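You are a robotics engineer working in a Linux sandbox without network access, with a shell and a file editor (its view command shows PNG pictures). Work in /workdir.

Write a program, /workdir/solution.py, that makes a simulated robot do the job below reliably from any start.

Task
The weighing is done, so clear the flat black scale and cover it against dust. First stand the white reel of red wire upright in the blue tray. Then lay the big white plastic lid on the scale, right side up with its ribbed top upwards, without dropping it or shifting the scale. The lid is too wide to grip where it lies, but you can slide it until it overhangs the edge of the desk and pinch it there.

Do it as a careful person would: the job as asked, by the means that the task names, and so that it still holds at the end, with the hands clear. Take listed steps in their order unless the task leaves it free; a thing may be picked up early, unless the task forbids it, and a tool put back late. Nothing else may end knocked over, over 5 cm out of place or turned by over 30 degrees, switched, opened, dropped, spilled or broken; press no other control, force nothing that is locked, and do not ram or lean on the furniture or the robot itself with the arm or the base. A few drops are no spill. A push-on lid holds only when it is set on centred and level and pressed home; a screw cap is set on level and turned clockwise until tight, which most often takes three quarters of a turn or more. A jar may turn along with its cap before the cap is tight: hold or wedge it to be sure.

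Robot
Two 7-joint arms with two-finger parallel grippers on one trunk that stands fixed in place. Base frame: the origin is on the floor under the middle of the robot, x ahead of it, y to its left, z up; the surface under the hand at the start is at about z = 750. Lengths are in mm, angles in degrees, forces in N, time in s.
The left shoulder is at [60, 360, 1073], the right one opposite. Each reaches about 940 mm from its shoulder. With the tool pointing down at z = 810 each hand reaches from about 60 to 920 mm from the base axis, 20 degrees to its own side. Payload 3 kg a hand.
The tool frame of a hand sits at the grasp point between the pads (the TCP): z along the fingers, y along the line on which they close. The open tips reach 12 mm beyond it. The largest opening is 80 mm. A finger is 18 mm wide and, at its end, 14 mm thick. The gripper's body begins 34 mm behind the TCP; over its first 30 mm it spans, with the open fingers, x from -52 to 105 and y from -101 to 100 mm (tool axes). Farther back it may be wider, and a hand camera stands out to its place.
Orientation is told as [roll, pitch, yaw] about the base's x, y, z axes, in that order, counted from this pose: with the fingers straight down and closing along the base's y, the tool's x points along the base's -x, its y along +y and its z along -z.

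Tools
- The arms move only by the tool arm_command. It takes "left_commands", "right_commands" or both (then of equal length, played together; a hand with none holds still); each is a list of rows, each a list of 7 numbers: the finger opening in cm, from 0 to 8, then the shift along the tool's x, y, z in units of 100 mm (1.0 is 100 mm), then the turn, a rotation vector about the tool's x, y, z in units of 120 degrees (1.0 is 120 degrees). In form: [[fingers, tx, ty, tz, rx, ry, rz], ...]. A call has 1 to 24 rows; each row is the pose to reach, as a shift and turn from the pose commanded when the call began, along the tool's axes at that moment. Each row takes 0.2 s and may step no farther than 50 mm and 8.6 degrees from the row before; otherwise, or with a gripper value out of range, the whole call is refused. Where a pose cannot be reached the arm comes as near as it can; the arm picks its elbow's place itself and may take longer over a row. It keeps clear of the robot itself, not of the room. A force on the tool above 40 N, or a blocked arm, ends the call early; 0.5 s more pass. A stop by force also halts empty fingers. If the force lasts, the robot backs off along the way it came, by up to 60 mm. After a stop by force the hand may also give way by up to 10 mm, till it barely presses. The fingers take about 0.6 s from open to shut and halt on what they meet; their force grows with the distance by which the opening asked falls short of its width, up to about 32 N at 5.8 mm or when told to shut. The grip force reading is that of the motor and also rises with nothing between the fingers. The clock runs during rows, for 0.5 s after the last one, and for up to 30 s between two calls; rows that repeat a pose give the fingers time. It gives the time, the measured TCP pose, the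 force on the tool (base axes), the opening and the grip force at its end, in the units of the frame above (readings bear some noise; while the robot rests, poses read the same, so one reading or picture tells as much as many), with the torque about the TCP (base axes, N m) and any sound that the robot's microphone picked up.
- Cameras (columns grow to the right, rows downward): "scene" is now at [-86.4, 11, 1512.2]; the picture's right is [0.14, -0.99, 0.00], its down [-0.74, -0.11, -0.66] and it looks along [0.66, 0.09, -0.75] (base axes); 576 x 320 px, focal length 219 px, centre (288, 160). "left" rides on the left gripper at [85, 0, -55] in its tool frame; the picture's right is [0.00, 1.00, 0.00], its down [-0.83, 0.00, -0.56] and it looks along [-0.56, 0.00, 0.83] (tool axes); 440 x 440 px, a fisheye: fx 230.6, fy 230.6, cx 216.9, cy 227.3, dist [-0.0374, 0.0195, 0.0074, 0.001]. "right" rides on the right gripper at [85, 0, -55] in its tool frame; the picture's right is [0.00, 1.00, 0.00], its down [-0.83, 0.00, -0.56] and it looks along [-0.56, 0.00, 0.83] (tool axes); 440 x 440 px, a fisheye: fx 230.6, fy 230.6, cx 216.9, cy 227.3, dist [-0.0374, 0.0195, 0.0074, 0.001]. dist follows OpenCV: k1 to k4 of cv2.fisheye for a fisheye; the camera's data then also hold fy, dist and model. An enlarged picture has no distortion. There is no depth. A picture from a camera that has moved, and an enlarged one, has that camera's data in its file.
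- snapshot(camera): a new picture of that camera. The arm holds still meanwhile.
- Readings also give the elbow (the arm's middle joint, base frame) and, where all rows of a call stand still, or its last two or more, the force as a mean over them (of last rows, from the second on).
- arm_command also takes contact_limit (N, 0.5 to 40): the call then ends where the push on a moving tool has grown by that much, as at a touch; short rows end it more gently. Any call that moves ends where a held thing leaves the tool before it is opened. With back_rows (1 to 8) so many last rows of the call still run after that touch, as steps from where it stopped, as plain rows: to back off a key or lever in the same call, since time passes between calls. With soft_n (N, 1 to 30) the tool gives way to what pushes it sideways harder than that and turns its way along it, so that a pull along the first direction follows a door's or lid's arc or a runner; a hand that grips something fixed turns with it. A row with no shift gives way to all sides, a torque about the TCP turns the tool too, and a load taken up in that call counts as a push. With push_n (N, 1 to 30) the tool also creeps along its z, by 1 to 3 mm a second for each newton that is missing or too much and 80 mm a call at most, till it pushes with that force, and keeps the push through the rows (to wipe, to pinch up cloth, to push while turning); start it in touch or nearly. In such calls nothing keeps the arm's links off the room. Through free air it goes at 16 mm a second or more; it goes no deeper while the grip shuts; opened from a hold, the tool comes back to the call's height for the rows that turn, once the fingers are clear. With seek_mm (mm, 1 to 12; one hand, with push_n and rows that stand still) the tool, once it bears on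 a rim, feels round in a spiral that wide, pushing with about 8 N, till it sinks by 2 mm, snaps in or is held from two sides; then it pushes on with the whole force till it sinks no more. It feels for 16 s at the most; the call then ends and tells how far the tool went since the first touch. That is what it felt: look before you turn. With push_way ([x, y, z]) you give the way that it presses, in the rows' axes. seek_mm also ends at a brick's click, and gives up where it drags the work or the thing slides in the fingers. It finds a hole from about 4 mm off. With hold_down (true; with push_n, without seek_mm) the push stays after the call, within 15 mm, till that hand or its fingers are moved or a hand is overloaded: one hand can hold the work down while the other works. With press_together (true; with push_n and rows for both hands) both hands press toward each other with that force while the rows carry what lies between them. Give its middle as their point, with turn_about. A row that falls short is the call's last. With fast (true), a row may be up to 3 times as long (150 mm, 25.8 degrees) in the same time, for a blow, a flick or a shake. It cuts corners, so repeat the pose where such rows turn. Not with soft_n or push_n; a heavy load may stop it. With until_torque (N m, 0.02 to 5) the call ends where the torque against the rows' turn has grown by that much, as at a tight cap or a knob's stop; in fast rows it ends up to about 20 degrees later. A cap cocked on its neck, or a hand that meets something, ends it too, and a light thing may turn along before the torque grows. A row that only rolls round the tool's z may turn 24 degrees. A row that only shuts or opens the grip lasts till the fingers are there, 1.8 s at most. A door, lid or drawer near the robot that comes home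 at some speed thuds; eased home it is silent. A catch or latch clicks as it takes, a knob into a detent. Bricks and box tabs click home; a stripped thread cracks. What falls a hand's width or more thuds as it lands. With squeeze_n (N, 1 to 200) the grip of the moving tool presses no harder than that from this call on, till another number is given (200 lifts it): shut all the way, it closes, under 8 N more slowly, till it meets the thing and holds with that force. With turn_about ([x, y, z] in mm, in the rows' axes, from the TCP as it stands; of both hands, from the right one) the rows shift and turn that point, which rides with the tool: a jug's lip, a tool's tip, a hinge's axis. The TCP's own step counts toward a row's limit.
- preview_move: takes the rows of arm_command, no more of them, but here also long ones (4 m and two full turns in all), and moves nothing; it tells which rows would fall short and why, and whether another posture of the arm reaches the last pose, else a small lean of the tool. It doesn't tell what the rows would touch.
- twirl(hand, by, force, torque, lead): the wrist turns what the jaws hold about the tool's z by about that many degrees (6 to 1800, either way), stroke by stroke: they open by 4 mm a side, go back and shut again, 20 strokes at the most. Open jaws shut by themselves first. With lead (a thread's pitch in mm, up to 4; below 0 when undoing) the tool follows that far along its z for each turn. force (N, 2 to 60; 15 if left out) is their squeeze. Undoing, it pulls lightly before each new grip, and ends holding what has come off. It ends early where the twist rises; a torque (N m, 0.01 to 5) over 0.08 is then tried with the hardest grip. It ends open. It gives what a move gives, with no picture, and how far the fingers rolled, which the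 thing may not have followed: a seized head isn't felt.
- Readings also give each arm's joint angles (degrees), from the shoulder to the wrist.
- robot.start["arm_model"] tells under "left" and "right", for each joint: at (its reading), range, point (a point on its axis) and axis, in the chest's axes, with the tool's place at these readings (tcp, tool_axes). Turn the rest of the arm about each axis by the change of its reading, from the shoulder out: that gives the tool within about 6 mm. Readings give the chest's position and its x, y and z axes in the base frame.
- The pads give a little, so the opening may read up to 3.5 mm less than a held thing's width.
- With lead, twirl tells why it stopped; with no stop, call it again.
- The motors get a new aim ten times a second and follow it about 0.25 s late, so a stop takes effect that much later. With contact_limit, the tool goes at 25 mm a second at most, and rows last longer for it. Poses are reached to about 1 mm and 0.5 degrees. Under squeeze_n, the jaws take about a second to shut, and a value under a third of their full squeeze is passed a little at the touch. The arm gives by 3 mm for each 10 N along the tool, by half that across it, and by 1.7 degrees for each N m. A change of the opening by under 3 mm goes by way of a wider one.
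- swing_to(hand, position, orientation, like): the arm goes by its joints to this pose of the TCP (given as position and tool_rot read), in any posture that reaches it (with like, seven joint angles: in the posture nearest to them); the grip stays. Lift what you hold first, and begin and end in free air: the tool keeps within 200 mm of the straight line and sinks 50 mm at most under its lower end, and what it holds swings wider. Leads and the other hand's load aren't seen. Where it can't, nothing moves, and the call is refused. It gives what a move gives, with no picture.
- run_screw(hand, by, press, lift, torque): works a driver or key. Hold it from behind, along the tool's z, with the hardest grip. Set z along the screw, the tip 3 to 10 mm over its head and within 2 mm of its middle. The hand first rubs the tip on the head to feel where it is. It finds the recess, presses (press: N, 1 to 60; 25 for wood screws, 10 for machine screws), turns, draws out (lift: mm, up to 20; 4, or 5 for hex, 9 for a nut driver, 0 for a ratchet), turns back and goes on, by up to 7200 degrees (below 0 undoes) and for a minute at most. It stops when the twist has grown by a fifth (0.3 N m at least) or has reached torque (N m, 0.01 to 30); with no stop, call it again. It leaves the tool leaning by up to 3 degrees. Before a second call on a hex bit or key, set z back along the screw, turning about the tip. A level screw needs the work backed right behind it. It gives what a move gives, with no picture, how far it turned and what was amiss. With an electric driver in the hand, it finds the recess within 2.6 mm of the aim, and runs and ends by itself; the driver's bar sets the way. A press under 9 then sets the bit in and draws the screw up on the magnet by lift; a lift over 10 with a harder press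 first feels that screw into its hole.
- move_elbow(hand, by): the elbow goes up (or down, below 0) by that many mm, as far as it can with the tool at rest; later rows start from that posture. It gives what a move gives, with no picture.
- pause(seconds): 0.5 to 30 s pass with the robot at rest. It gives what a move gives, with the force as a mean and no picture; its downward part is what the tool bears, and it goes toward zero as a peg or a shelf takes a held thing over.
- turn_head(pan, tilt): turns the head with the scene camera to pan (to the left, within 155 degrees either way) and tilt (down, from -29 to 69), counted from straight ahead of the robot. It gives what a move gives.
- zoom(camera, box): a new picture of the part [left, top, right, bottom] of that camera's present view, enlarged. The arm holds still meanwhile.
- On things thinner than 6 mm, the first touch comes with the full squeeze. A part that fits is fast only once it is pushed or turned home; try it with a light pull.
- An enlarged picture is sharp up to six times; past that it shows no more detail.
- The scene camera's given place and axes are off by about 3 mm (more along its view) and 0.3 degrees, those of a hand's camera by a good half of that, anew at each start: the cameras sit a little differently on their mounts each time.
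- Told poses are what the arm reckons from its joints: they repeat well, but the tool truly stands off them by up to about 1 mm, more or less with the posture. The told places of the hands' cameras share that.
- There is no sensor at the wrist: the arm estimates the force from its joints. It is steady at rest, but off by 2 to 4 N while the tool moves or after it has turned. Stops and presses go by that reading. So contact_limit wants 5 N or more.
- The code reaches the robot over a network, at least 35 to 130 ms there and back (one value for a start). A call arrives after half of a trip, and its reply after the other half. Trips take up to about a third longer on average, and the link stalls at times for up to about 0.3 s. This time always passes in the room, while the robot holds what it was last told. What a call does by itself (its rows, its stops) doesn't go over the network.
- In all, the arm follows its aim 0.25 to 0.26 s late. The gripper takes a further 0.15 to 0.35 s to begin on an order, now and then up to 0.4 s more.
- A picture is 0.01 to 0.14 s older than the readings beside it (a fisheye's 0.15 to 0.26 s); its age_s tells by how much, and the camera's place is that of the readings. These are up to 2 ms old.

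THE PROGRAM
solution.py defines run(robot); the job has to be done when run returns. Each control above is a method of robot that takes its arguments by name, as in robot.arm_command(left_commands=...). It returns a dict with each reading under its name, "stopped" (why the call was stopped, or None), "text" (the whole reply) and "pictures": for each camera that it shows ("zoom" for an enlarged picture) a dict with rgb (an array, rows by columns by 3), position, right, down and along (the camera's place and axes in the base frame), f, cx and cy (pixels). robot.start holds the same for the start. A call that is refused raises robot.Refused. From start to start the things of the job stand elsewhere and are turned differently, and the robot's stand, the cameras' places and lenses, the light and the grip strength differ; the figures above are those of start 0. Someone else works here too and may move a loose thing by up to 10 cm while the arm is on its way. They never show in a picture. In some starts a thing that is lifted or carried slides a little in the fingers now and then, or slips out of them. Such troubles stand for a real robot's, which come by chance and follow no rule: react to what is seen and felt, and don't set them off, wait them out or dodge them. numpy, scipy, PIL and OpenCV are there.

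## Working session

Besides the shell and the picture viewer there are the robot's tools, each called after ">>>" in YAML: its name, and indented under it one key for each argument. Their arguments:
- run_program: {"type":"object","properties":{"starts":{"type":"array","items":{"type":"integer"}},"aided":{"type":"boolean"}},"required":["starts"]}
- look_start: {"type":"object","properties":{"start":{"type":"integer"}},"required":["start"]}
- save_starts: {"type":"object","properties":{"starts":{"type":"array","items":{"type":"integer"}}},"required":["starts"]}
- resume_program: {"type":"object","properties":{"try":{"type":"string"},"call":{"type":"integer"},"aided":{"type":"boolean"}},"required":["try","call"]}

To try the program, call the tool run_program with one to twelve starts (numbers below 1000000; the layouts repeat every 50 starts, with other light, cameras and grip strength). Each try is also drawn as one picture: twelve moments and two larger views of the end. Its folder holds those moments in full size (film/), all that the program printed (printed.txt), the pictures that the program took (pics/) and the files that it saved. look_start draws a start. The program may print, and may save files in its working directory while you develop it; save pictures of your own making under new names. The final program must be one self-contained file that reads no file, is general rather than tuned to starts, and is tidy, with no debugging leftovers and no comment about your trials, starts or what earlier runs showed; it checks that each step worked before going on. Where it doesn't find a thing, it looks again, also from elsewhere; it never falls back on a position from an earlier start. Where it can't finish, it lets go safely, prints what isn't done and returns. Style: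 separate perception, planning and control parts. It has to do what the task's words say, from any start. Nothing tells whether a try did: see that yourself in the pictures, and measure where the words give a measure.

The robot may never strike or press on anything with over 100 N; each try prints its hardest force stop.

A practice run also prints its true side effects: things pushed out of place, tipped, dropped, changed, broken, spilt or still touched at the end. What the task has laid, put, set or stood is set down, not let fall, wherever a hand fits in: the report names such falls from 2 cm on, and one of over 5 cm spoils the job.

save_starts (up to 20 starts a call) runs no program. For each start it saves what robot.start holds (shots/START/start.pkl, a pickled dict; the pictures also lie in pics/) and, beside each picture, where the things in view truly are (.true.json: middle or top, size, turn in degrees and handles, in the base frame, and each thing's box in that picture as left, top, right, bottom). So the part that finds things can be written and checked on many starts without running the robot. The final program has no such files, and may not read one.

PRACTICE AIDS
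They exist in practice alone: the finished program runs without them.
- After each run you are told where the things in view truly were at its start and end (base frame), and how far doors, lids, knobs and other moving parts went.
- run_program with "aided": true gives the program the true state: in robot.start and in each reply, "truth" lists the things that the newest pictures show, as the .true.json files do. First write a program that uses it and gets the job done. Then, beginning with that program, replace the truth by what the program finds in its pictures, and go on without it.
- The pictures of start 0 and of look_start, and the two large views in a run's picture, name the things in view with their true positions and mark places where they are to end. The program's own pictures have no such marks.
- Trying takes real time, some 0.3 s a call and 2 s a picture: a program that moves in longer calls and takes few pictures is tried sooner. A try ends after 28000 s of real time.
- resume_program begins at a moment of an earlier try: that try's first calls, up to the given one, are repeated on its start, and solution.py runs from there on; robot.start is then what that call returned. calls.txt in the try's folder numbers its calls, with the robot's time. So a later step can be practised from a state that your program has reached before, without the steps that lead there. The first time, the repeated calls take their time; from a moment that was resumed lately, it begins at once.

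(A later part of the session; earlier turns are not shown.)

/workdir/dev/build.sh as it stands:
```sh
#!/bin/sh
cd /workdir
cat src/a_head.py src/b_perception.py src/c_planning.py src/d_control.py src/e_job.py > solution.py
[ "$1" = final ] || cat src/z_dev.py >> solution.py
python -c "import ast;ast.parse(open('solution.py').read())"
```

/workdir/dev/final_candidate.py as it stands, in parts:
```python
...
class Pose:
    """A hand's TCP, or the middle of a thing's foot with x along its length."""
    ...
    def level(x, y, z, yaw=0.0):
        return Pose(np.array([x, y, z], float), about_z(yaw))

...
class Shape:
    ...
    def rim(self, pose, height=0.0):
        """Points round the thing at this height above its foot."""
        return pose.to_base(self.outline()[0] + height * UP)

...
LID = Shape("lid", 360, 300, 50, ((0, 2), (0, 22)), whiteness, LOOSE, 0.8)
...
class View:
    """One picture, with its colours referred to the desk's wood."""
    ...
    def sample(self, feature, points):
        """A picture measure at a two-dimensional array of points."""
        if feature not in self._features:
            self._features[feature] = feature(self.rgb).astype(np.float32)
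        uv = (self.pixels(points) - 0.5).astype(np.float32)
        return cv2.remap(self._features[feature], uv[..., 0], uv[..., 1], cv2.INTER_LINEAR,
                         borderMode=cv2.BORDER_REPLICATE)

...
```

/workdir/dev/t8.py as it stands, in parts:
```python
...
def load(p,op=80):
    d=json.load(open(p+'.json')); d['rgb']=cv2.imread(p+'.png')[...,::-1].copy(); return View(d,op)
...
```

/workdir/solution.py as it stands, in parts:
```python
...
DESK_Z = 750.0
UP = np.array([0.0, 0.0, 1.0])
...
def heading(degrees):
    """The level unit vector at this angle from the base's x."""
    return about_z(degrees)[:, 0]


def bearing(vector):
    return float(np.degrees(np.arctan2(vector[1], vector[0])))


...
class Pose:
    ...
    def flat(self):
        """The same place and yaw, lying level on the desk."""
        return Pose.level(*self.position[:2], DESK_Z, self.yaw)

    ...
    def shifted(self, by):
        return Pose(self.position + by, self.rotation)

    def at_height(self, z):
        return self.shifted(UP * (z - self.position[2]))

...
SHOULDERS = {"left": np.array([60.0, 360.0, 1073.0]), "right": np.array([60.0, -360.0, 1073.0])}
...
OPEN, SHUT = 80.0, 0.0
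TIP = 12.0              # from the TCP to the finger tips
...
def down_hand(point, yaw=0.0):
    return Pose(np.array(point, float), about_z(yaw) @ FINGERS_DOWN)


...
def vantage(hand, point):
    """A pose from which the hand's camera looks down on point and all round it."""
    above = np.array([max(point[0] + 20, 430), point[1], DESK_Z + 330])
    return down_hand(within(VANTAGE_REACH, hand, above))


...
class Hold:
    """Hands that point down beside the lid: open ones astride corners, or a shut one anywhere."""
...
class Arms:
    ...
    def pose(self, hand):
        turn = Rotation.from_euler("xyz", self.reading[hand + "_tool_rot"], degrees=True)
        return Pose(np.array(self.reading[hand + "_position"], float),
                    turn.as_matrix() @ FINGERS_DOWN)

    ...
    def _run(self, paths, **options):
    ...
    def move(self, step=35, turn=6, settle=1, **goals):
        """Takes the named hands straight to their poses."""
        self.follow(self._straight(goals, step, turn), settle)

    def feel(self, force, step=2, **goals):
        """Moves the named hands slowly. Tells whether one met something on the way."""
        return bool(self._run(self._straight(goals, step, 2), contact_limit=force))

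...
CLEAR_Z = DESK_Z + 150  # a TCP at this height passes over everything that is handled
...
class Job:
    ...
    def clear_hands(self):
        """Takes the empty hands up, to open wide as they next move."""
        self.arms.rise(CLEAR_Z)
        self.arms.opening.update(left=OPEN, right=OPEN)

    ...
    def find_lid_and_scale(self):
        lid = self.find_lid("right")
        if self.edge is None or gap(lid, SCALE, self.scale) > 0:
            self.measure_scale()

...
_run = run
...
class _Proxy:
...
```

```bash
cd /workdir; cp dev/final_candidate.py solution.py; awk '/^3[0-9] /{p=1} /^80 /{p=0} p' runs/047_start34/log.txt | cut -c1-330; ls runs/047_start34/pics | grep png | tr '\n' ' '; ls runs/047_start34/film
```

```text
30 t53 reach<point_right_hand_down<cover_scale r [649.6, -39.5, 950.1] w79.9 g0 F[3.6, -0.8, -0.1] q[33, 28, -5, 97, 2, 54, 26]  
31 t55 move<views_over<find_lid r [585.5, -194.0, 1080.2] w79.9 g0 F[2.8, -0.5, -0.5] q[26, 0, -9, 116, 0, 62, 17]  
32 snapshot right look<views_over<find_lid
     lid ([564.3, -193.0, 746.4], 91.4, 'tilt 4.8 seen 1.00 sup 1.00 spr 0.36') ('TRUE', [561.0, -196.0, 760.0], 91.0, 5, [730.0, 791.0])
33 t59 move<views_over<measure_scale l [634.9, 284.7, 1079.9] w79.9 g0 F[-1.4, 0.4, -0.8] q[1, 5, 6, 110, 0, 64, 8]  
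34 snapshot left look<views_over<measure_scale
     scale ([606.1, 267.0, 748.8], 90.1, 'tilt 0.0 seen 1.00 sup 0.99 spr 0.34') ('TRUE', [610.0, 270.0, 759.0], -180.0, 0, [750.0, 768.0])
     edge ([448.1, 267.0, 750.0], -0.0)
35 t61 move<drag_lid<slide_lid_out l [626.4, 267.8, 1080.1] w79.9 g0 F[-0.3, -0.2, -1.0] q[2, 4, 7, 112, 0, 63, 9] | r [604.1, -163.2, 900.5] w79.9 g0 F[1.8, -1.3, 0.0] q[26, 18, -6, 120, 3, 40, 17]  
36 t63 move<drag_lid<slide_lid_out r [604.3, -162.2, 812.0] w79.9 g0 F[1.3, -1.6, 1.2] q[25, 29, -5, 120, 4, 30, 16]  
37 t67 feel<drag_lid<slide_lid_out r [605.0, -162.3, 781.9] w79.9 g0 F[0.2, -0.1, -0.1] q[24, 33, -4, 119, 5, 27, 16] stopped in row 18 (right hand): the force on the tool changed by as much as was asked; the commanded pose now lies on the row's line, as far along as the tool got 
38 snapshot left look<lid_has_moved<drag_lid
39 snapshot right look<lid_has_moved<drag_lid
     touchfit [-3.9 -5.7  0. ] seen 0.42 sup 0.87 spr 0.71
40 t68 move<drag_lid<slide_lid_out r [604.7, -162.4, 781.8] w79.9 g0 F[0.5, 1.8, 5.0] q[24, 33, -4, 119, 5, 27, 16]  
41 t71 feel<drag_lid<slide_lid_out r [608.0, -136.8, 781.8] w79.9 g0 F[-0.3, 0.1, -1.0] q[26, 34, -4, 116, 5, 28, 18] stopped in row 11 (right hand): the force on the tool changed by as much as was asked; the commanded pose now lies on the row's line, as far along as the tool got 
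42 t73 move<rise<clear_hands r [608.2, -137.6, 899.3] w79.9 g0 F[1.1, -0.4, -1.7] q[27, 20, -5, 118, 2, 41, 20]  
43 t74 move<slide_lid_out<cover_scale l [626.4, 267.7, 1080.1] w79.9 g0 F[0.6, -1.4, -0.2] q[2, 4, 7, 112, 0, 63, 9]  
44 t76 move<views_over<find_lid r [584.0, -192.8, 1079.8] w79.9 g0 F[0.3, -0.6, -1.9] q[25, 0, -7, 117, 0, 62, 17]  
45 snapshot right look<views_over<find_lid
     lid ([568.8, -178.7, 747.7], 91.6, 'tilt 0.2 seen 1.00 sup 1.00 spr 0.36') ('TRUE', [566.0, -181.0, 762.0], 91.0, 0, [750.0, 774.0])
46 t77 move<views_over<measure_scale l [626.4, 267.7, 1080.1] w79.9 g0 F[-0.7, -0.9, -0.4] q[2, 4, 7, 112, 0, 63, 9]  
47 snapshot left look<views_over<measure_scale
     scale ([606.1, 266.8, 748.8], 89.8, 'tilt 0.0 seen 1.00 sup 0.94 spr 0.37') ('TRUE', [610.0, 270.0, 759.0], -180.0, 0, [750.0, 768.0])
     edge ([448.2, 266.8, 750.0], -0.02)
48 t81 move<shove_lid<slide_lid_out l [425.1, -12.4, 898.8] w79.9 g0 F[0.6, 0.8, 0.2] q[21, 12, 23, 132, -8, 36, 8] | r [712.5, -343.9, 899.3] w79.9 g0 F[0.4, 0.1, 0.4] q[14, 30, -14, 103, 10, 47, 38]  
49 t82 move<shove_lid<slide_lid_out l [424.9, -11.9, 804.5] w79.9 g0 F[-0.3, -0.5, 1.1] q[25, 25, 17, 131, -18, 25, 15] | r [712.9, -344.3, 804.9] w79.9 g0 F[0.2, -1.4, 0.2] q[14, 40, -13, 102, 14, 38, 35]  
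50 snapshot left look<lid_has_moved<shove_lid
51 snapshot right look<lid_has_moved<shove_lid
     touchfit [-3.5 -0.5  0. ] seen 0.31 sup 0.75 spr 0.31
52 t85 feel<shove_lid<slide_lid_out l [425.6, -12.2, 769.2] w79.9 g0 F[-0.4, 0.9, -0.2] q[28, 30, 14, 130, -21, 21, 17] | r [712.8, -344.0, 770.5] w79.9 g0 F[0.1, -0.1, 0.0] q[13, 44, -12, 101, 15, 35, 35]  
53 snapshot left look<lid_has_moved<shove_lid
54 snapshot right look<lid_has_moved<shove_lid
     touchfit [-3.8 -0.5  0. ] seen 0.24 sup 0.66 spr 0.40
55 t87 move<shove_lid<slide_lid_out l [436.0, -23.0, 768.8] w79.9 g0 F[-2.6, 3.0, -0.3] q[28, 31, 15, 127, -21, 23, 16] | r [701.8, -333.9, 770.0] w79.9 g0 F[2.1, -4.6, -1.9] q[14, 43, -12, 104, 15, 34, 35]  
56 t89 shove_lid<slide_lid_out<cover_scale l [423.8, 11.7, 766.3] w79.9 g0 F[-4.0, 3.9, 1.0] q[25, 29, 14, 133, -21, 20, 14] | r [700.3, -313.6, 772.3] w79.9 g0 F[2.2, -4.0, -1.0] q[16, 42, -12, 104, 14, 33, 36] stopped in row 7 (right hand): the force on the tool passed its limit at 42 N (the readings are from after the stop); 
57 t91 move<rise<clear_hands l [424.2, 10.9, 900.7] w79.9 g0 F[-0.6, 0.4, -1.0] q[18, 9, 25, 136, -6, 35, 3] | r [700.5, -315.7, 899.2] w79.9 g0 F[-1.0, 0.8, -1.3] q[18, 28, -15, 106, 10, 46, 40]  
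58 t95 move<point_right_hand_down<cover_scale l [445.2, 538.3, 1100.8] w79.9 g0 F[0.4, 0.3, -2.0] q[-13, -23, -10, 138, -4, 64, -20]  
59 t98 move<views_over<find_lid r [572.9, -147.3, 1080.5] w79.9 g0 F[0.1, 1.1, -0.6] q[29, 1, -6, 115, 0, 63, 23]  
60 snapshot right look<views_over<find_lid
     lid ([557.5, -170.1, 747.8], 98.1, 'tilt 0.3 seen 1.00 sup 1.00 spr 0.34') ('TRUE', [555.0, -173.0, 762.0], 98.0, 0, [750.0, 774.0])
61 t101 move<views_over<measure_scale l [624.2, 266.6, 1080.9] w79.9 g0 F[0.4, 1.3, -2.0] q[0, 3, 9, 112, 0, 63, 10]  
62 snapshot left look<views_over<measure_scale
     scale ([605.9, 266.3, 749.0], 90.3, 'tilt 0.0 seen 1.00 sup 0.95 spr 0.36') ('TRUE', [610.0, 270.0, 759.0], -180.0, 0, [750.0, 768.0])
     edge ([447.7, 266.3, 750.0], -0.01)
63 t104 move<shove_lid<slide_lid_out l [395.9, -24.1, 900.2] w79.9 g0 F[0.5, 1.7, -0.3] q[21, 10, 26, 135, -8, 35, 18] | r [718.8, -320.3, 899.5] w79.9 g0 F[0.0, 1.0, -1.1] q[16, 31, -14, 101, 10, 48, 34]  
64 t106 move<shove_lid<slide_lid_out l [396.8, -23.7, 805.3] w79.9 g0 F[-0.8, 0.4, -1.7] q[26, 24, 19, 134, -20, 24, 27] | r [718.6, -319.9, 804.3] w79.9 g0 F[1.2, 0.5, 0.3] q[15, 41, -13, 100, 14, 39, 32]  
65 snapshot left look<lid_has_moved<shove_lid
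66 snapshot right look<lid_has_moved<shove_lid
     touchfit [-3.7 -1.5  0. ] seen 0.31 sup 0.74 spr 0.29
67 t108 feel<shove_lid<slide_lid_out l [396.9, -24.2, 770.7] w79.9 g0 F[0.0, -0.7, 0.4] q[29, 29, 16, 132, -23, 20, 29] | r [718.2, -319.6, 769.6] w79.9 g0 F[0.3, 0.1, 0.7] q[15, 45, -12, 99, 15, 36, 31]  
68 snapshot left look<lid_has_moved<shove_lid
69 snapshot right look<lid_has_moved<shove_lid
     touchfit [-3.7 -1.2  0. ] seen 0.24 sup 0.60 spr 0.45
70 t110 move<shove_lid<slide_lid_out l [409.0, -32.6, 770.1] w79.9 g0 F[-1.9, 2.2, 1.7] q[29, 30, 16, 129, -23, 22, 28] | r [706.0, -310.3, 770.4] w79.9 g0 F[1.9, -2.6, -1.0] q[16, 43, -12, 102, 15, 35, 32]  
71 t115 shove_lid<slide_lid_out<cover_scale l [423.8, 107.5, 770.9] w79.9 g0 F[-1.5, 0.9, 1.4] q[14, 23, 15, 145, -26, 13, 10] | r [680.3, -208.2, 770.2] w79.9 g0 F[1.8, 0.3, -0.7] q[26, 42, -13, 104, 16, 34, 49]  
72 t116 move<shove_lid<slide_lid_out l [412.3, 118.1, 771.0] w79.9 g0 F[0.2, -0.3, 0.9] q[14, 21, 14, 147, -27, 12, 10] | r [691.5, -219.0, 770.0] w79.9 g0 F[0.4, 2.1, -0.1] q[25, 44, -13, 102, 16, 35, 48]  
73 t118 move<rise<clear_hands l [411.3, 118.6, 900.8] w79.9 g0 F[1.4, -0.3, -0.1] q[3, -3, 31, 151, 3, 31, -12] | r [691.8, -220.0, 899.7] w79.9 g0 F[-1.3, 0.0, -1.2] q[27, 29, -16, 104, 11, 47, 51]  
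74 t121 move<slide_lid_out<cover_scale l [623.8, 267.0, 1081.1] w79.9 g0 F[1.3, -2.0, -0.2] q[-9, 3, 19, 112, -1, 63, 10]  
75 t124 move<views_over<find_lid r [575.2, -49.3, 1080.6] w79.9 g0 F[-0.3, 1.6, -0.4] q[37, 9, -6, 105, 1, 65, 31]  
76 snapshot right look<views_over<find_lid
     lid ([555.3, -49.2, 748.0], 90.3, 'tilt 0.3 seen 1.00 sup 1.00 spr 0.37') ('TRUE', [553.0, -51.0, 762.0], 90.0, 0, [750.0, 773.0])
77 t125 move<views_over<measure_scale l [623.7, 266.7, 1081.1] w79.9 g0 F[0.7, -0.4, 0.2] q[-9, 3, 19, 112, -1, 63, 10]  
78 snapshot left look<views_over<measure_scale
     scale ([606.4, 266.7, 749.0], 90.0, 'tilt 0.0 seen 1.00 sup 0.96 spr 0.36') ('TRUE', [610.0, 270.0, 759.0], -180.0, 0, [750.0, 768.0])
     edge ([447.3, 266.7, 750.0], -0.27)
79 t128 move<pinch_lid<cover_scale l [445.6, 538.4, 1100.7] w79.9 g0 F[2.1, -0.7, 0.5] q[-25, -22, 0, 138, 0, 64, -24]  
000_left.png 000_right.png 000_scene.png 002_right.png 003_left.png 006_right.png 007_left.png 011_right.png 015_right.png 018_right.png 021_right.png 024_right.png 026_right.png 032_right.png 033_right.png 040_right.png 043_left.png 048_left.png 049_right.png 056_right.png 058_left.png 062_left.png 063_right.png 065_left.png 066_right.png 074_right.png 077_left.png 080_left.png 082_right.png 084_left.png 085_right.png 094_right.png 096_left.png 103_left.png 106_left.png 117_left.png 121_left.png 124_left.png 142_left.png 151_right.png 164_right.png 175_right.png 178_right.png 179_right.png 00_0s.png
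01_19s.png
02_40s.png
03_59s.png
04_81s.png
05_101s.png
06_115s.png
07_139s.png
08_163s.png
09_195s.png
10_235s.png
11_272s.png
```

```bash
cd /workdir; python - <<'E'
from PIL import Image
d='runs/047_start34/pics/'
fs=['026_right.png','040_right.png','049_right.png','056_right.png','048_left.png','074_right.png']
im=Image.new('RGB',(3*520,2*520))
for i,f in enumerate(fs): im.paste(Image.open(d+f).resize((520,520)),((i%3)*520,(i//3)*520))
im.save('dev/look34.png')
E
```

```text
(no output)
```

View /workdir/dev/look34.png

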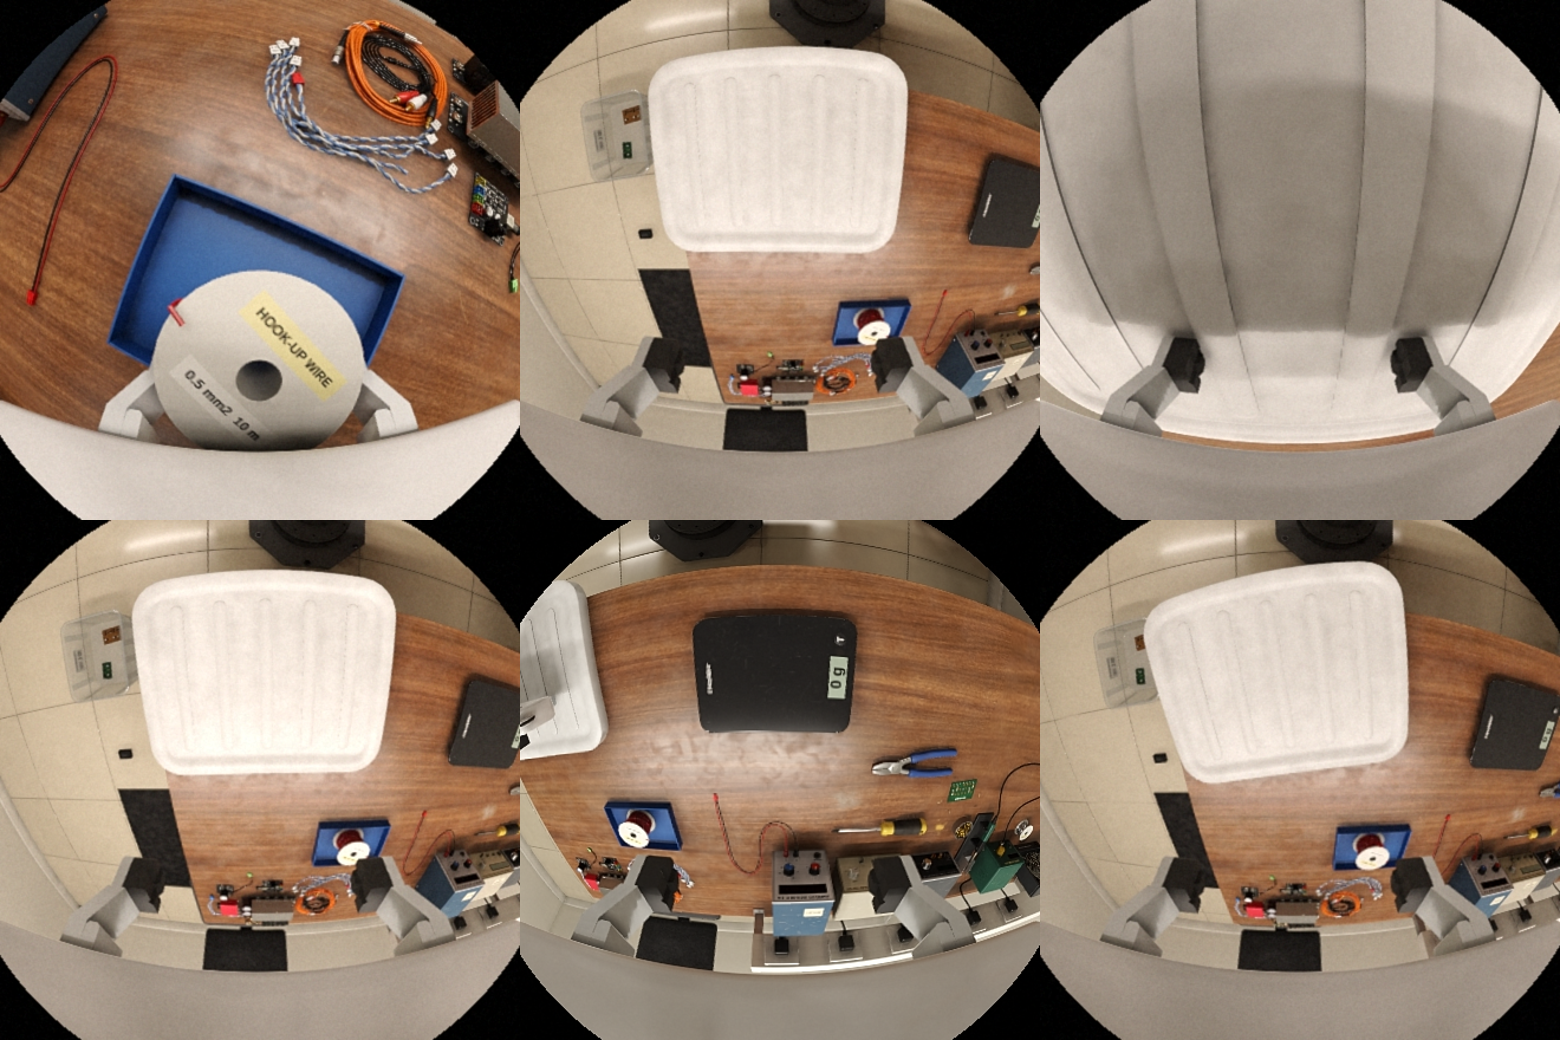

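```bash
cd /workdir; python - <<'E'
import json,glob,re,numpy as np,sys
sys.path.insert(0,'/workdir/dev')
import importlib.util
s=importlib.util.spec_from_file_location('sol','/workdir/dev/final_candidate.py'); m=importlib.util.module_from_spec(s); sys.modules['sol']=m; s.loader.exec_module(m)
rows={}
for d in glob.glob('shots/*/'):
    st=int(d.split('/')[1]); T={}
    for f in glob.glob(d+'**/*.true.json',recursive=True):
        j=json.load(open(f)); j=j if isinstance(j,list) else j.get('things',j)
        for t in j:
            if 'centre' in t: T[t['name']]=t
    if 'box lid' in T and 'parts scale' in T: rows[st%50]=(T['box lid']['centre'],T['box lid']['yaw'],T['box lid'].get('tilt'),T['parts scale']['centre'])
for st,l,y,sc in [(30,(546,-257,762),-82,(560,170)),(31,(533,-165,762),-103,(510,220)),(32,(517,-164,762),-86,(560,220)),(33,(527,-107,762),86,(510,270)),(34,(561,-196,760),91,(610,270)),(35,(514,-200,762),87,(510,220)),(36,(503,-210,762),67,(510,170)),(37,(569,-110,762),-92,(560,270)),(38,(590,-297,762),92,(610,170)),(39,(516,-165,762),169,(510,220))]: rows[st]=(l,y,None,sc)
for st in sorted(rows):
    c,yaw,tilt,sc=rows[st]; r=m.LID.rim(m.Pose.level(c[0],c[1],750,yaw))
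    fo=sc[0]-160-r[:,0].min(); ro=sc[1]-620-r[:,1].min()
    if ro>-5: print(st,'z',c[2],'yaw',yaw,'tilt',tilt,'front over %.0f right over %.0f'%(fo,ro))
print(len(rows))
E
grep -l "drag_lid" runs/04*/log.txt; cat dev/e8.py | head -40
```

```text
3 z 762.0 yaw -86.0 tilt 0 front over 2 right over 33
6 z 762.0 yaw -102.0 tilt 0 front over 24 right over 47
7 z 762.0 yaw 5.0 tilt 0 front over 11 right over -1
10 z 762.0 yaw -114.0 tilt 0 front over 35 right over -3
14 z 762.0 yaw 94.0 tilt 0 front over -49 right over 20
16 z 762.0 yaw -82.0 tilt 0 front over -32 right over 22
18 z 762.0 yaw 84.0 tilt 0 front over 20 right over 40
19 z 762.0 yaw -91.0 tilt 0 front over -50 right over 34
21 z 762.0 yaw -99.0 tilt 0 front over 10 right over 11
22 z 761.0 yaw 89.0 tilt 5 front over 44 right over 21
23 z 762.0 yaw -83.0 tilt 0 front over 37 right over 38
27 z 762.0 yaw -93.0 tilt 0 front over -43 right over 32
28 z 762.0 yaw 104.0 tilt 0 front over 35 right over 18
30 z 762 yaw -82 tilt None front over 21 right over -0
34 z 760 yaw 91 tilt None front over 41 right over 28
38 z 762 yaw 92 tilt None front over 14 right over 30
40
runs/044_start172/log.txt
runs/047_start34/log.txt


# staged drops, development only
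import os
_PLAN = {(510, 220): ('reel', 0.5), (560, 270): ('lid', 0.7), (610, 220): ('lid', 0.45)}
_what = _share = None
_done = []
_ml, _mr = Job.move_lid, Job.move_reel
def move_lid(self, *poses, step, turn=2):
    a = self.arms
    if _what == 'lid' and not _done and step == 18:
        _done.append(1)
        _ml(self, a.aim['right'].towards(poses[0], _share), step=step)
        h = a.aim['right']
        self.lay_lid_down(lead=0)
        self.held = LID
        a.grip('right', SHUT)
        a.move(right=h)
        print('staged lid drop at', _share)
        raise Setback('staged drop')
    return _ml(self, *poses, step=step, turn=turn)
def move_reel(self, position, step):
    a = self.arms
    if _what == 'reel' and step == 25:
        _done.append(1)
        if len(_done) == (1 if _share < 1 else 2):
            _mr(self, position, step)
            h = a.aim['right']
            a.grip('right', OPEN)
            a.move(right=leaning_hand(h.position, 60), step=20)
            a.grip('right', SHUT)
            print('staged reel drop at', _share)
            raise Setback('staged drop')
    return _mr(self, position, step)
Job.move_lid, Job.move_reel = move_lid, move_reel
_run2 = run
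def run(robot):
    global _what, _share
    c = [t['centre'] for t in robot.start['truth'] if t['name'] == 'parts scale'][0]
    _what, _share = _PLAN.get((c[0], c[1]), (None, None))
```

```bash
cd /workdir; cat > dev/e9.py <<'E'

# experiment, development only
_DIR = @DIR@
def run(robot):
    job = Job(_Proxy(robot)); a = job.arms
    job.scale = Pose.level(610, 270, 750, 90); job.tray = Pose.level(890, 0, 750, 90); job.lid = Pose.level(561, -196, 750, 91)
    job.find_lid_and_scale(); lid = job.lid
    up = -heading(bearing(lid.rotation[:, 2]))
    print('uphill', up.round(2), 'tilt', lid.tilt)
    start = down_hand(lid.flat().position + 85 * up)
    top = DESK_Z + LID.height + TIP
    a.move(right=start.at_height(CLEAR_Z)); a.move(right=start.at_height(top + 35), step=25)
    print('touch', a.feel(right=start.at_height(top - 12), force=5), a.reading['right_position'], a.reading['right_wrist_force'])
    z = a.pose('right').position[2] - 3.2
    a.move(right=start.at_height(z)); print(a.reading['right_position'], a.reading['right_wrist_force'])
    def truth():
        r = job.robot.snapshot(camera='left'); return [(t['centre'], t['yaw'], t['tilt'], t['foot_top_z']) for t in r['truth'] if t['name'] == 'box lid']
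    print(truth())
    for k in range(1, 9):
        s = a.feel(right=start.at_height(z).shifted(9 * k * heading(_DIR)), force=20, step=3)
        print(k, s, a.reading['right_position'], a.reading['right_wrist_force'], truth())
        if s: break
    job.clear_hands(); print(truth())
E
dev/build.sh; sed 's/@DIR@/80/' dev/e9.py >> solution.py
```

```text
(no output)
```

>>> resume_program:
  try: "047_start34"
  call: 33
  aided: true

```text
start 34: the program ran to its end; ended at 80 s after 21 calls; force stops 0; side effects: none; picture: runs/048_start34/film.png
truly, at the start (base frame, mm): red wire reel middle [610.0, 252.0, 791.0], turned -90.0 degrees; blue board tray top [890.0, 0.0, 752.0], turned -90.0 degrees; box lid middle [561.0, -196.0, 760.0], turned 91.0 degrees; parts scale middle [610.0, 270.0, 759.0], turned -180.0 degrees; parts scale tare button middle [555.0, 356.0, 769.0], slid to -0.0 (shut 0.0, open 2.0)
truly, at the end (base frame, mm): red wire reel middle [881.0, -5.0, 775.0], turned -115.0 degrees; blue board tray top [890.0, 0.0, 752.0], turned -90.0 degrees; box lid middle [569.0, -179.0, 762.0], turned 92.0 degrees; parts scale middle [610.0, 270.0, 759.0], turned -180.0 degrees; blue board tray middle [890.0, 0.0, 761.0], turned -90.0 degrees; parts scale tare button middle [555.0, 356.0, 769.0], slid to -0.0 (shut 0.0, open 2.0); supply lead plug middle [820.0, 165.0, 753.0], turned -90.0 degrees; bench supply voltage knob middle [946.0, 296.0, 812.0], turned to 0.0 degrees (shut 0.0, open 270.0); bench supply current limit knob middle [946.0, 345.0, 812.0], turned to 135.0 degrees (shut 0.0, open 270.0); number 4 gate lead middle [1023.0, -10.0, 752.0]; pliers middle [743.0, 518.0, 758.0], turned -84.0 degrees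; driver board middle [1040.0, -155.0, 760.0], turned 92.0 degrees; number 2 gate lead middle [1033.0, -9.0, 753.0]; number 3 gate lead middle [1038.0, -4.0, 753.0]; number 1 gate lead middle [1042.0, 0.0, 752.0]
truly, parts that move: parts scale tare button slides from 0 (shut) to 2 (open) mm: -0 at the start, -0 to -0 on the way, -0 at the end; bench supply voltage knob turns from 0 (shut) to 270 (open) degrees: 0 at the start, 0 to 0 on the way, 0 at the end; bench supply current limit knob turns from 0 (shut) to 270 (open) degrees: 135 at the start, 135 to 135 on the way, 135 at the end; kit tester function knob turns from 0 (shut) to 270 (open) degrees: 0 at the start, 0 to 0 on the way, 0 at the end
uphill [0.78 0.63 0.  ] tilt 4.713381857783525
touch True [630.1, -137.8, 782.0] [0.4, -0.1, 1.0]
[630.2, -138.9, 781.8] [-2.2, 1.6, 5.5]
[([562.0, -196.0, 762.0], 91.0, 0, [750.0, 773.0])]
1 False [631.7, -131.0, 781.7] [0.8, -3.7, 7.0] [([564.0, -192.0, 762.0], 91.0, 0, [750.0, 773.0])]
2 False [633.2, -121.5, 781.7] [-1.1, -2.0, 8.4] [([565.0, -187.0, 762.0], 92.0, 0, [750.0, 773.0])]
3 False [634.8, -114.0, 781.6] [-1.5, -2.1, 8.7] [([567.0, -183.0, 762.0], 92.0, 0, [750.0, 773.0])]
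4 False [636.3, -104.9, 781.7] [-0.5, -3.3, 10.1] [([569.0, -180.0, 762.0], 92.0, 0, [750.0, 773.0])]
5 True [636.0, -102.3, 781.7] [0.0, 2.1, 5.9] [([569.0, -179.0, 762.0], 92.0, 0, [750.0, 773.0])]
[([569.0, -179.0, 762.0], 92.0, 0, [750.0, 773.0])]
```

```bash
cd /workdir; grep -n -A14 "move<drag_lid" runs/044_start172/log.txt | grep -v "snapshot\|touchfit" | cut -c1-260 | head -24; grep "     lid" runs/044_start172/log.txt | head -6 | cut -c1-200
python - <<'E'
import json,numpy as np,sys,importlib.util,cv2
from PIL import Image
s=importlib.util.spec_from_file_location('sol','/workdir/dev/final_candidate.py'); m=importlib.util.module_from_spec(s); sys.modules['sol']=m; s.loader.exec_module(m)
f='runs/047_start34/pics/056_right'
j=json.load(open(f+'.json')); j['rgb']=np.array(Image.open(f+'.png').convert('RGB'))
v=m.View(j,80)
for x in (740,780,820,860):
    ys=np.arange(-400,-300,1.0); pts=np.stack([np.full_like(ys,x),ys,np.full_like(ys,750)],-1)[None]
    b=v.sample(m.brownness,pts)[0]; print(x, ys[np.argmax(b[4:]-b[:-4])+2])
E
dev/build.sh; sed 's/@DIR@/0/' dev/e9.py >> solution.py
```

```text
47:32 t50 move<drag_lid<slide_lid_out l [575.9, 169.1, 1079.8] w80.1 g0 F[0.2, -0.2, 1.1] q[12, 0, 8, 117, 0, 62, 20] | r [547.3, -260.5, 899.5] w80.1 g0 F[-0.5, -1.7, 3.8] q[19, 7, -7, 137, 1, 34, 10]  
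48:33 t52 move<drag_lid<slide_lid_out r [547.5, -261.2, 811.8] w80.1 g0 F[1.0, -1.8, 4.2] q[17, 20, -5, 137, 4, 22, 8]  
49-34 t56 feel<drag_lid<slide_lid_out r [548.0, -260.6, 782.0] w80.1 g0 F[-0.8, -1.5, 0.1] q[17, 24, -4, 136, 5, 19, 7] stopped in row 17 (right hand): the force on the tool changed by as much as was asked; the commanded pose now lies on the row's line, as far
53:37 t57 move<drag_lid<slide_lid_out r [548.1, -260.2, 781.8] w79.8 g0 F[0.3, -3.6, 8.0] q[16, 24, -4, 136, 5, 18, 7]  
54-38 t59 feel<drag_lid<slide_lid_out r [551.9, -239.3, 781.9] w80.1 g0 F[-0.8, 2.0, 1.0] q[18, 25, -4, 134, 5, 19, 9] stopped in row 9 (right hand): the force on the tool changed by as much as was asked; the commanded pose now lies on the row's line, as far a
55-39 t61 move<rise<clear_hands r [552.2, -240.2, 899.2] w80.1 g0 F[-0.8, 1.2, -1.5] q[20, 8, -6, 136, 1, 34, 12]  
56-40 t62 move<slide_lid_out<cover_scale l [576.0, 169.0, 1079.9] w80.1 g0 F[-0.8, -1.1, 0.3] q[12, 0, 8, 117, 0, 62, 20]  
57-41 t64 move<views_over<find_lid r [527.4, -290.7, 1080.5] w80.1 g0 F[-0.9, 0.7, -0.8] q[16, -13, -8, 131, -1, 61, 10]  
59-     lid ([512.2, -279.7, 750.2], 89.4, 'tilt 0.5 seen 1.00 sup 1.00 spr 0.37') ('TRUE', [514.0, -278.0, 762.0], 89.0, 0, [750.0, 773.0])
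60-43 t65 move<views_over<measure_scale l [576.0, 168.9, 1079.9] w80.1 g0 F[-2.0, 0.2, 0.8] q[12, 0, 8, 117, 0, 62, 20]  
62-     scale ([557.4, 169.0, 749.5], 90.1, 'tilt 0.0 seen 1.00 sup 0.89 spr 0.39') ('TRUE', [560.0, 170.0, 759.0], 180.0, 0, [750.0, 768.0])
63-     edge ([399.8, 169.0, 750.0], 0.13)
64-45 t68 move<shove_lid<slide_lid_out l [373.3, -108.4, 899.5] w80.1 g0 F[-0.3, -1.2, 1.7] q[32, 18, 23, 124, -11, 39, 18] | r [649.4, -451.7, 899.8] w80.1 g0 F[-0.3, 0.5, 0.7] q[6, 22, -15, 116, 8, 42, 31]  
65-46 t70 move<shove_lid<slide_lid_out l [373.3, -109.2, 804.5] w80.1 g0 F[2.7, -2.9, 1.3] q[36, 30, 18, 122, -19, 29, 23] | r [650.2, -451.1, 804.8] w80.1 g0 F[0.1, -0.1, -0.5] q[4, 33, -12, 116, 12, 32, 28]  
     lid ([506.9, -288.8, 748.8], 88.9, 'tilt 4.5 seen 1.00 sup 1.00 spr 0.34') ('TRUE', [508.0, -289.0, 761.0], 89.0, 5, [730.0, 791.0])
     lid ([506.9, -289.6, 749.2], 88.9, 'tilt 4.6 seen 1.00 sup 1.00 spr 0.37') ('TRUE', [508.0, -289.0, 761.0], 89.0, 5, [730.0, 791.0])
     lid ([512.2, -279.7, 750.2], 89.4, 'tilt 0.5 seen 1.00 sup 1.00 spr 0.37') ('TRUE', [514.0, -278.0, 762.0], 89.0, 0, [750.0, 773.0])
     lid ([499.7, -156.8, 750.0], 93.8, 'tilt 0.8 seen 1.00 sup 1.00 spr 0.37') ('TRUE', [502.0, -156.0, 762.0], 94.0, 0, [750.0, 773.0])
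     lid ([496.1, -149.0, 750.5], 89.9, 'tilt 0.7 seen 1.00 sup 1.00 spr 0.38') ('TRUE', [498.0, -148.0, 762.0], 90.0, 0, [750.0, 773.0])
     lid ([497.7, -149.3, 750.2], 89.7, 'tilt 0.2 seen 1.00 sup 1.00 spr 0.37') ('TRUE', [498.0, -148.0, 762.0], 90.0, 0, [750.0, 773.0])
740 -347.0
780 -352.0
820 -353.0
860 -353.0
```

>>> resume_program:
  try: "047_start34"
  call: 33
  aided: true

```text
start 34: the program ran to its end; ended at 75 s after 13 calls; force stops 0; side effects: none; picture: runs/049_start34/film.png
truly, at the start (base frame, mm): red wire reel middle [610.0, 252.0, 791.0], turned -90.0 degrees; blue board tray top [890.0, 0.0, 752.0], turned -90.0 degrees; box lid middle [561.0, -196.0, 760.0], turned 91.0 degrees; parts scale middle [610.0, 270.0, 759.0], turned -180.0 degrees; parts scale tare button middle [555.0, 356.0, 769.0], slid to -0.0 (shut 0.0, open 2.0)
truly, at the end (base frame, mm): red wire reel middle [881.0, -5.0, 775.0], turned -115.0 degrees; blue board tray top [890.0, 0.0, 752.0], turned -90.0 degrees; box lid middle [566.0, -197.0, 761.0], turned 91.0 degrees; parts scale middle [610.0, 270.0, 759.0], turned -180.0 degrees; blue board tray middle [890.0, 0.0, 761.0], turned -90.0 degrees; parts scale tare button middle [555.0, 356.0, 769.0], slid to -0.0 (shut 0.0, open 2.0); supply lead plug middle [820.0, 165.0, 753.0], turned -90.0 degrees; bench supply voltage knob middle [946.0, 296.0, 812.0], turned to 0.0 degrees (shut 0.0, open 270.0); bench supply current limit knob middle [946.0, 345.0, 812.0], turned to 135.0 degrees (shut 0.0, open 270.0); driver board middle [1040.0, -155.0, 760.0], turned 92.0 degrees; pliers middle [743.0, 518.0, 758.0], turned -84.0 degrees; number 4 gate lead middle [1023.0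, -10.0, 752.0]; number 2 gate lead middle [1033.0, -9.0, 753.0]; number 3 gate lead middle [1038.0, -4.0, 753.0]
truly, parts that move: parts scale tare button slides from 0 (shut) to 2 (open) mm: -0 at the start, -0 to -0 on the way, -0 at the end; bench supply voltage knob turns from 0 (shut) to 270 (open) degrees: 0 at the start, 0 to 0 on the way, 0 at the end; bench supply current limit knob turns from 0 (shut) to 270 (open) degrees: 135 at the start, 135 to 135 on the way, 135 at the end
uphill [0.78 0.63 0.  ] tilt 4.656461351170711
touch True [629.8, -138.1, 781.9] [0.0, 0.0, 1.3]
[630.4, -139.3, 782.0] [-2.4, 1.0, 6.1]
[([562.0, -196.0, 762.0], 91.0, 0, [750.0, 773.0])]
1 True [636.8, -140.4, 781.9] [1.0, -0.9, 5.4] [([567.0, -196.0, 762.0], 91.0, 0, [750.0, 773.0])]
[([566.0, -197.0, 761.0], 91.0, 5, [730.0, 791.0])]
```

```bash
cd /workdir; cat > dev/e10.py <<'E'

# experiment, development only
def run(robot):
    job = Job(_Proxy(robot)); a = job.arms
    def truth():
        r = job.robot.snapshot(camera='left'); return [(t['centre'], t['yaw'], t['tilt'], t['foot_top_z']) for t in r['truth'] if t['name'] == 'box lid']
    def show(tag, s): print(tag, bool(s), *[(a.reading[h + '_position'], a.reading[h + '_wrist_force']) for h in SHOULDERS], truth())
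    show('start', None)
    base = {h: a.aim[h].at_height(770) for h in SHOULDERS}
    for rise in (0, 2, 4, 6):
        a.move(**base, step=4, settle=0)
        paths = {h: [base[h].shifted(np.array([0, 7 * k, rise * min(k / 3, 1)])) for k in range(1, 7)] for h in SHOULDERS}
        s = a._run(paths, contact_limit=18)
        show('rise %d' % rise, s)
        if not s: break
    job.clear_hands(); print(truth())
E
dev/build.sh; cat dev/e10.py >> solution.py
```

```text
(no output)
```

>>> resume_program:
  try: "047_start34"
  call: 55
  aided: true

```text
start 34: the program ran to its end; ended at 101 s after 15 calls; force stops 0; side effects: none; picture: runs/050_start34/film.png
truly, at the start (base frame, mm): red wire reel middle [610.0, 252.0, 791.0], turned -90.0 degrees; blue board tray top [890.0, 0.0, 752.0], turned -90.0 degrees; box lid middle [561.0, -196.0, 760.0], turned 91.0 degrees; parts scale middle [610.0, 270.0, 759.0], turned -180.0 degrees; parts scale tare button middle [555.0, 356.0, 769.0], slid to -0.0 (shut 0.0, open 2.0)
truly, at the end (base frame, mm): red wire reel middle [881.0, -5.0, 775.0], turned -115.0 degrees; box lid middle [564.0, -176.0, 762.0], turned 93.0 degrees; parts scale middle [610.0, 270.0, 759.0], turned -180.0 degrees; green plug middle [991.0, -210.0, 753.0], turned -53.0 degrees; transformer wire middle [1035.0, -224.0, 753.0]; transformer wire middle [1036.0, -222.0, 753.0]; gate transformer board middle [1057.0, -271.0, 764.0], turned 85.0 degrees; driver dust cap middle [1038.0, -190.0, 758.0], turned 2.0 degrees; driver board middle [1040.0, -155.0, 760.0], turned 92.0 degrees; blue board tray middle [890.0, 0.0, 761.0], turned -90.0 degrees; pulse rate knob middle [1114.0, -291.0, 762.0], turned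 to 0.0 degrees (shut 0.0, open 270.0); 4A gate lead plug middle [1047.0, -102.0, 753.0], turned -110.0 degrees
truly, parts that move: parts scale tare button slides from 0 (shut) to 2 (open) mm: -0 at the start, -0 to -0 on the way, -0 at the end; bench supply voltage knob turns from 0 (shut) to 270 (open) degrees: 0 at the start, 0 to 0 on the way, 0 at the end; bench supply current limit knob turns from 0 (shut) to 270 (open) degrees: 135 at the start, 135 to 135 on the way, 135 at the end; pulse rate knob turns from 0 (shut) to 270 (open) degrees: 0 at the start, 0 to 0 on the way, 0 at the end
start False ([435.9, -23.0, 768.9], [-2.6, 3.0, -0.3]) ([701.6, -333.7, 770.0], [2.1, -4.6, -1.9]) [([568.0, -180.0, 762.0], 91.0, 1, [746.0, 778.0])]
rise 0 True ([435.6, -16.0, 770.3], [-2.5, 1.5, -0.8]) ([701.7, -332.0, 770.0], [1.8, -1.7, 0.7]) [([568.0, -180.0, 762.0], 92.0, 0, [750.0, 774.0])]
rise 2 True ([432.2, -13.6, 770.3], [-2.3, -0.1, -1.4]) ([702.3, -327.8, 770.5], [2.2, -2.3, -0.2]) [([566.0, -177.0, 762.0], 94.0, 0, [750.0, 774.0])]
rise 4 True ([431.6, -9.4, 771.3], [-0.8, 2.2, -0.2]) ([701.7, -326.2, 773.5], [3.3, -4.2, -1.7]) [([564.0, -176.0, 762.0], 94.0, 1, [748.0, 776.0])]
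rise 6 True ([431.8, -9.3, 772.0], [-0.6, 0.3, 0.2]) ([701.2, -326.6, 774.7], [2.3, -2.1, -2.2]) [([565.0, -176.0, 762.0], 94.0, 0, [749.0, 775.0])]
[([564.0, -176.0, 762.0], 93.0, 0, [750.0, 773.0])]
```

```bash
cd /workdir; cat > dev/e11.py <<'E'

# experiment, development only
def run(robot):
    job = Job(_Proxy(robot)); a = job.arms
    def truth():
        r = job.robot.snapshot(camera='left'); return [(t['centre'], t['yaw'], t['tilt'], t['foot_top_z']) for t in r['truth'] if t['name'] == 'box lid']
    def show(tag, s): print(tag, bool(s), a.reading['right_position'], a.reading['right_wrist_force'], truth())
    a.move(left=vantage('left', [566, 0]))
    lid = Pose.level(566, -181, 750, 91)
    hold = Hold({'right': (np.array([-180., 0, 0]), np.array([-1., 0, 0]))}, SHUT)
    p = hold.paths([lid.shifted(7 * k * heading(91)) for k in range(8)])['right']
    a.opening['right'] = SHUT
    a.move(right=p[0].at_height(CLEAR_Z)); a.move(right=p[0].shifted(35 * UP), step=25); print(a.feel(right=p[0], force=8, step=5))
    for rise in (0, 3, 6):
        a.move(right=p[0], step=4); a.move(right=p[1].shifted(-2 * UP), step=4, settle=0)
        s = a._run({'right': [q.shifted(UP * (rise * min((k + 1) / 3, 1) - 2)) for k, q in enumerate(p[2:-1])]}, contact_limit=18)
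        show('rise %d' % rise, s)
        if not s: break
    job.clear_hands(); print(truth())
E
dev/build.sh; cat dev/e11.py >> solution.py
```

```text
(no output)
```

>>> resume_program:
  try: "047_start34"
  call: 46
  aided: true

```text
start 34: the program ran to its end; ended at 95 s after 10 calls; force stops 0; side effects: none; picture: runs/051_start34/film.png
truly, at the start (base frame, mm): red wire reel middle [610.0, 252.0, 791.0], turned -90.0 degrees; blue board tray top [890.0, 0.0, 752.0], turned -90.0 degrees; box lid middle [561.0, -196.0, 760.0], turned 91.0 degrees; parts scale middle [610.0, 270.0, 759.0], turned -180.0 degrees; parts scale tare button middle [555.0, 356.0, 769.0], slid to -0.0 (shut 0.0, open 2.0)
truly, at the end (base frame, mm): red wire reel middle [881.0, -5.0, 775.0], turned -115.0 degrees; blue board tray top [890.0, 0.0, 752.0], turned -90.0 degrees; box lid middle [553.0, -132.0, 762.0], turned 95.0 degrees; parts scale middle [610.0, 270.0, 759.0], turned -180.0 degrees; blue board tray middle [890.0, 0.0, 761.0], turned -90.0 degrees
truly, parts that move: parts scale tare button slides from 0 (shut) to 2 (open) mm: -0 at the start, -0 to -0 on the way, -0 at the end; bench supply voltage knob turns from 0 (shut) to 270 (open) degrees: 0 at the start, 0 to 0 on the way, 0 at the end; bench supply current limit knob turns from 0 (shut) to 270 (open) degrees: 135 at the start, 135 to 135 on the way, 135 at the end
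False
rise 0 False [568.5, -320.3, 767.4] [0.0, -0.4, 1.4] [([553.0, -132.0, 762.0], 95.0, 0, [750.0, 773.0])]
[([553.0, -132.0, 762.0], 95.0, 0, [750.0, 773.0])]
```

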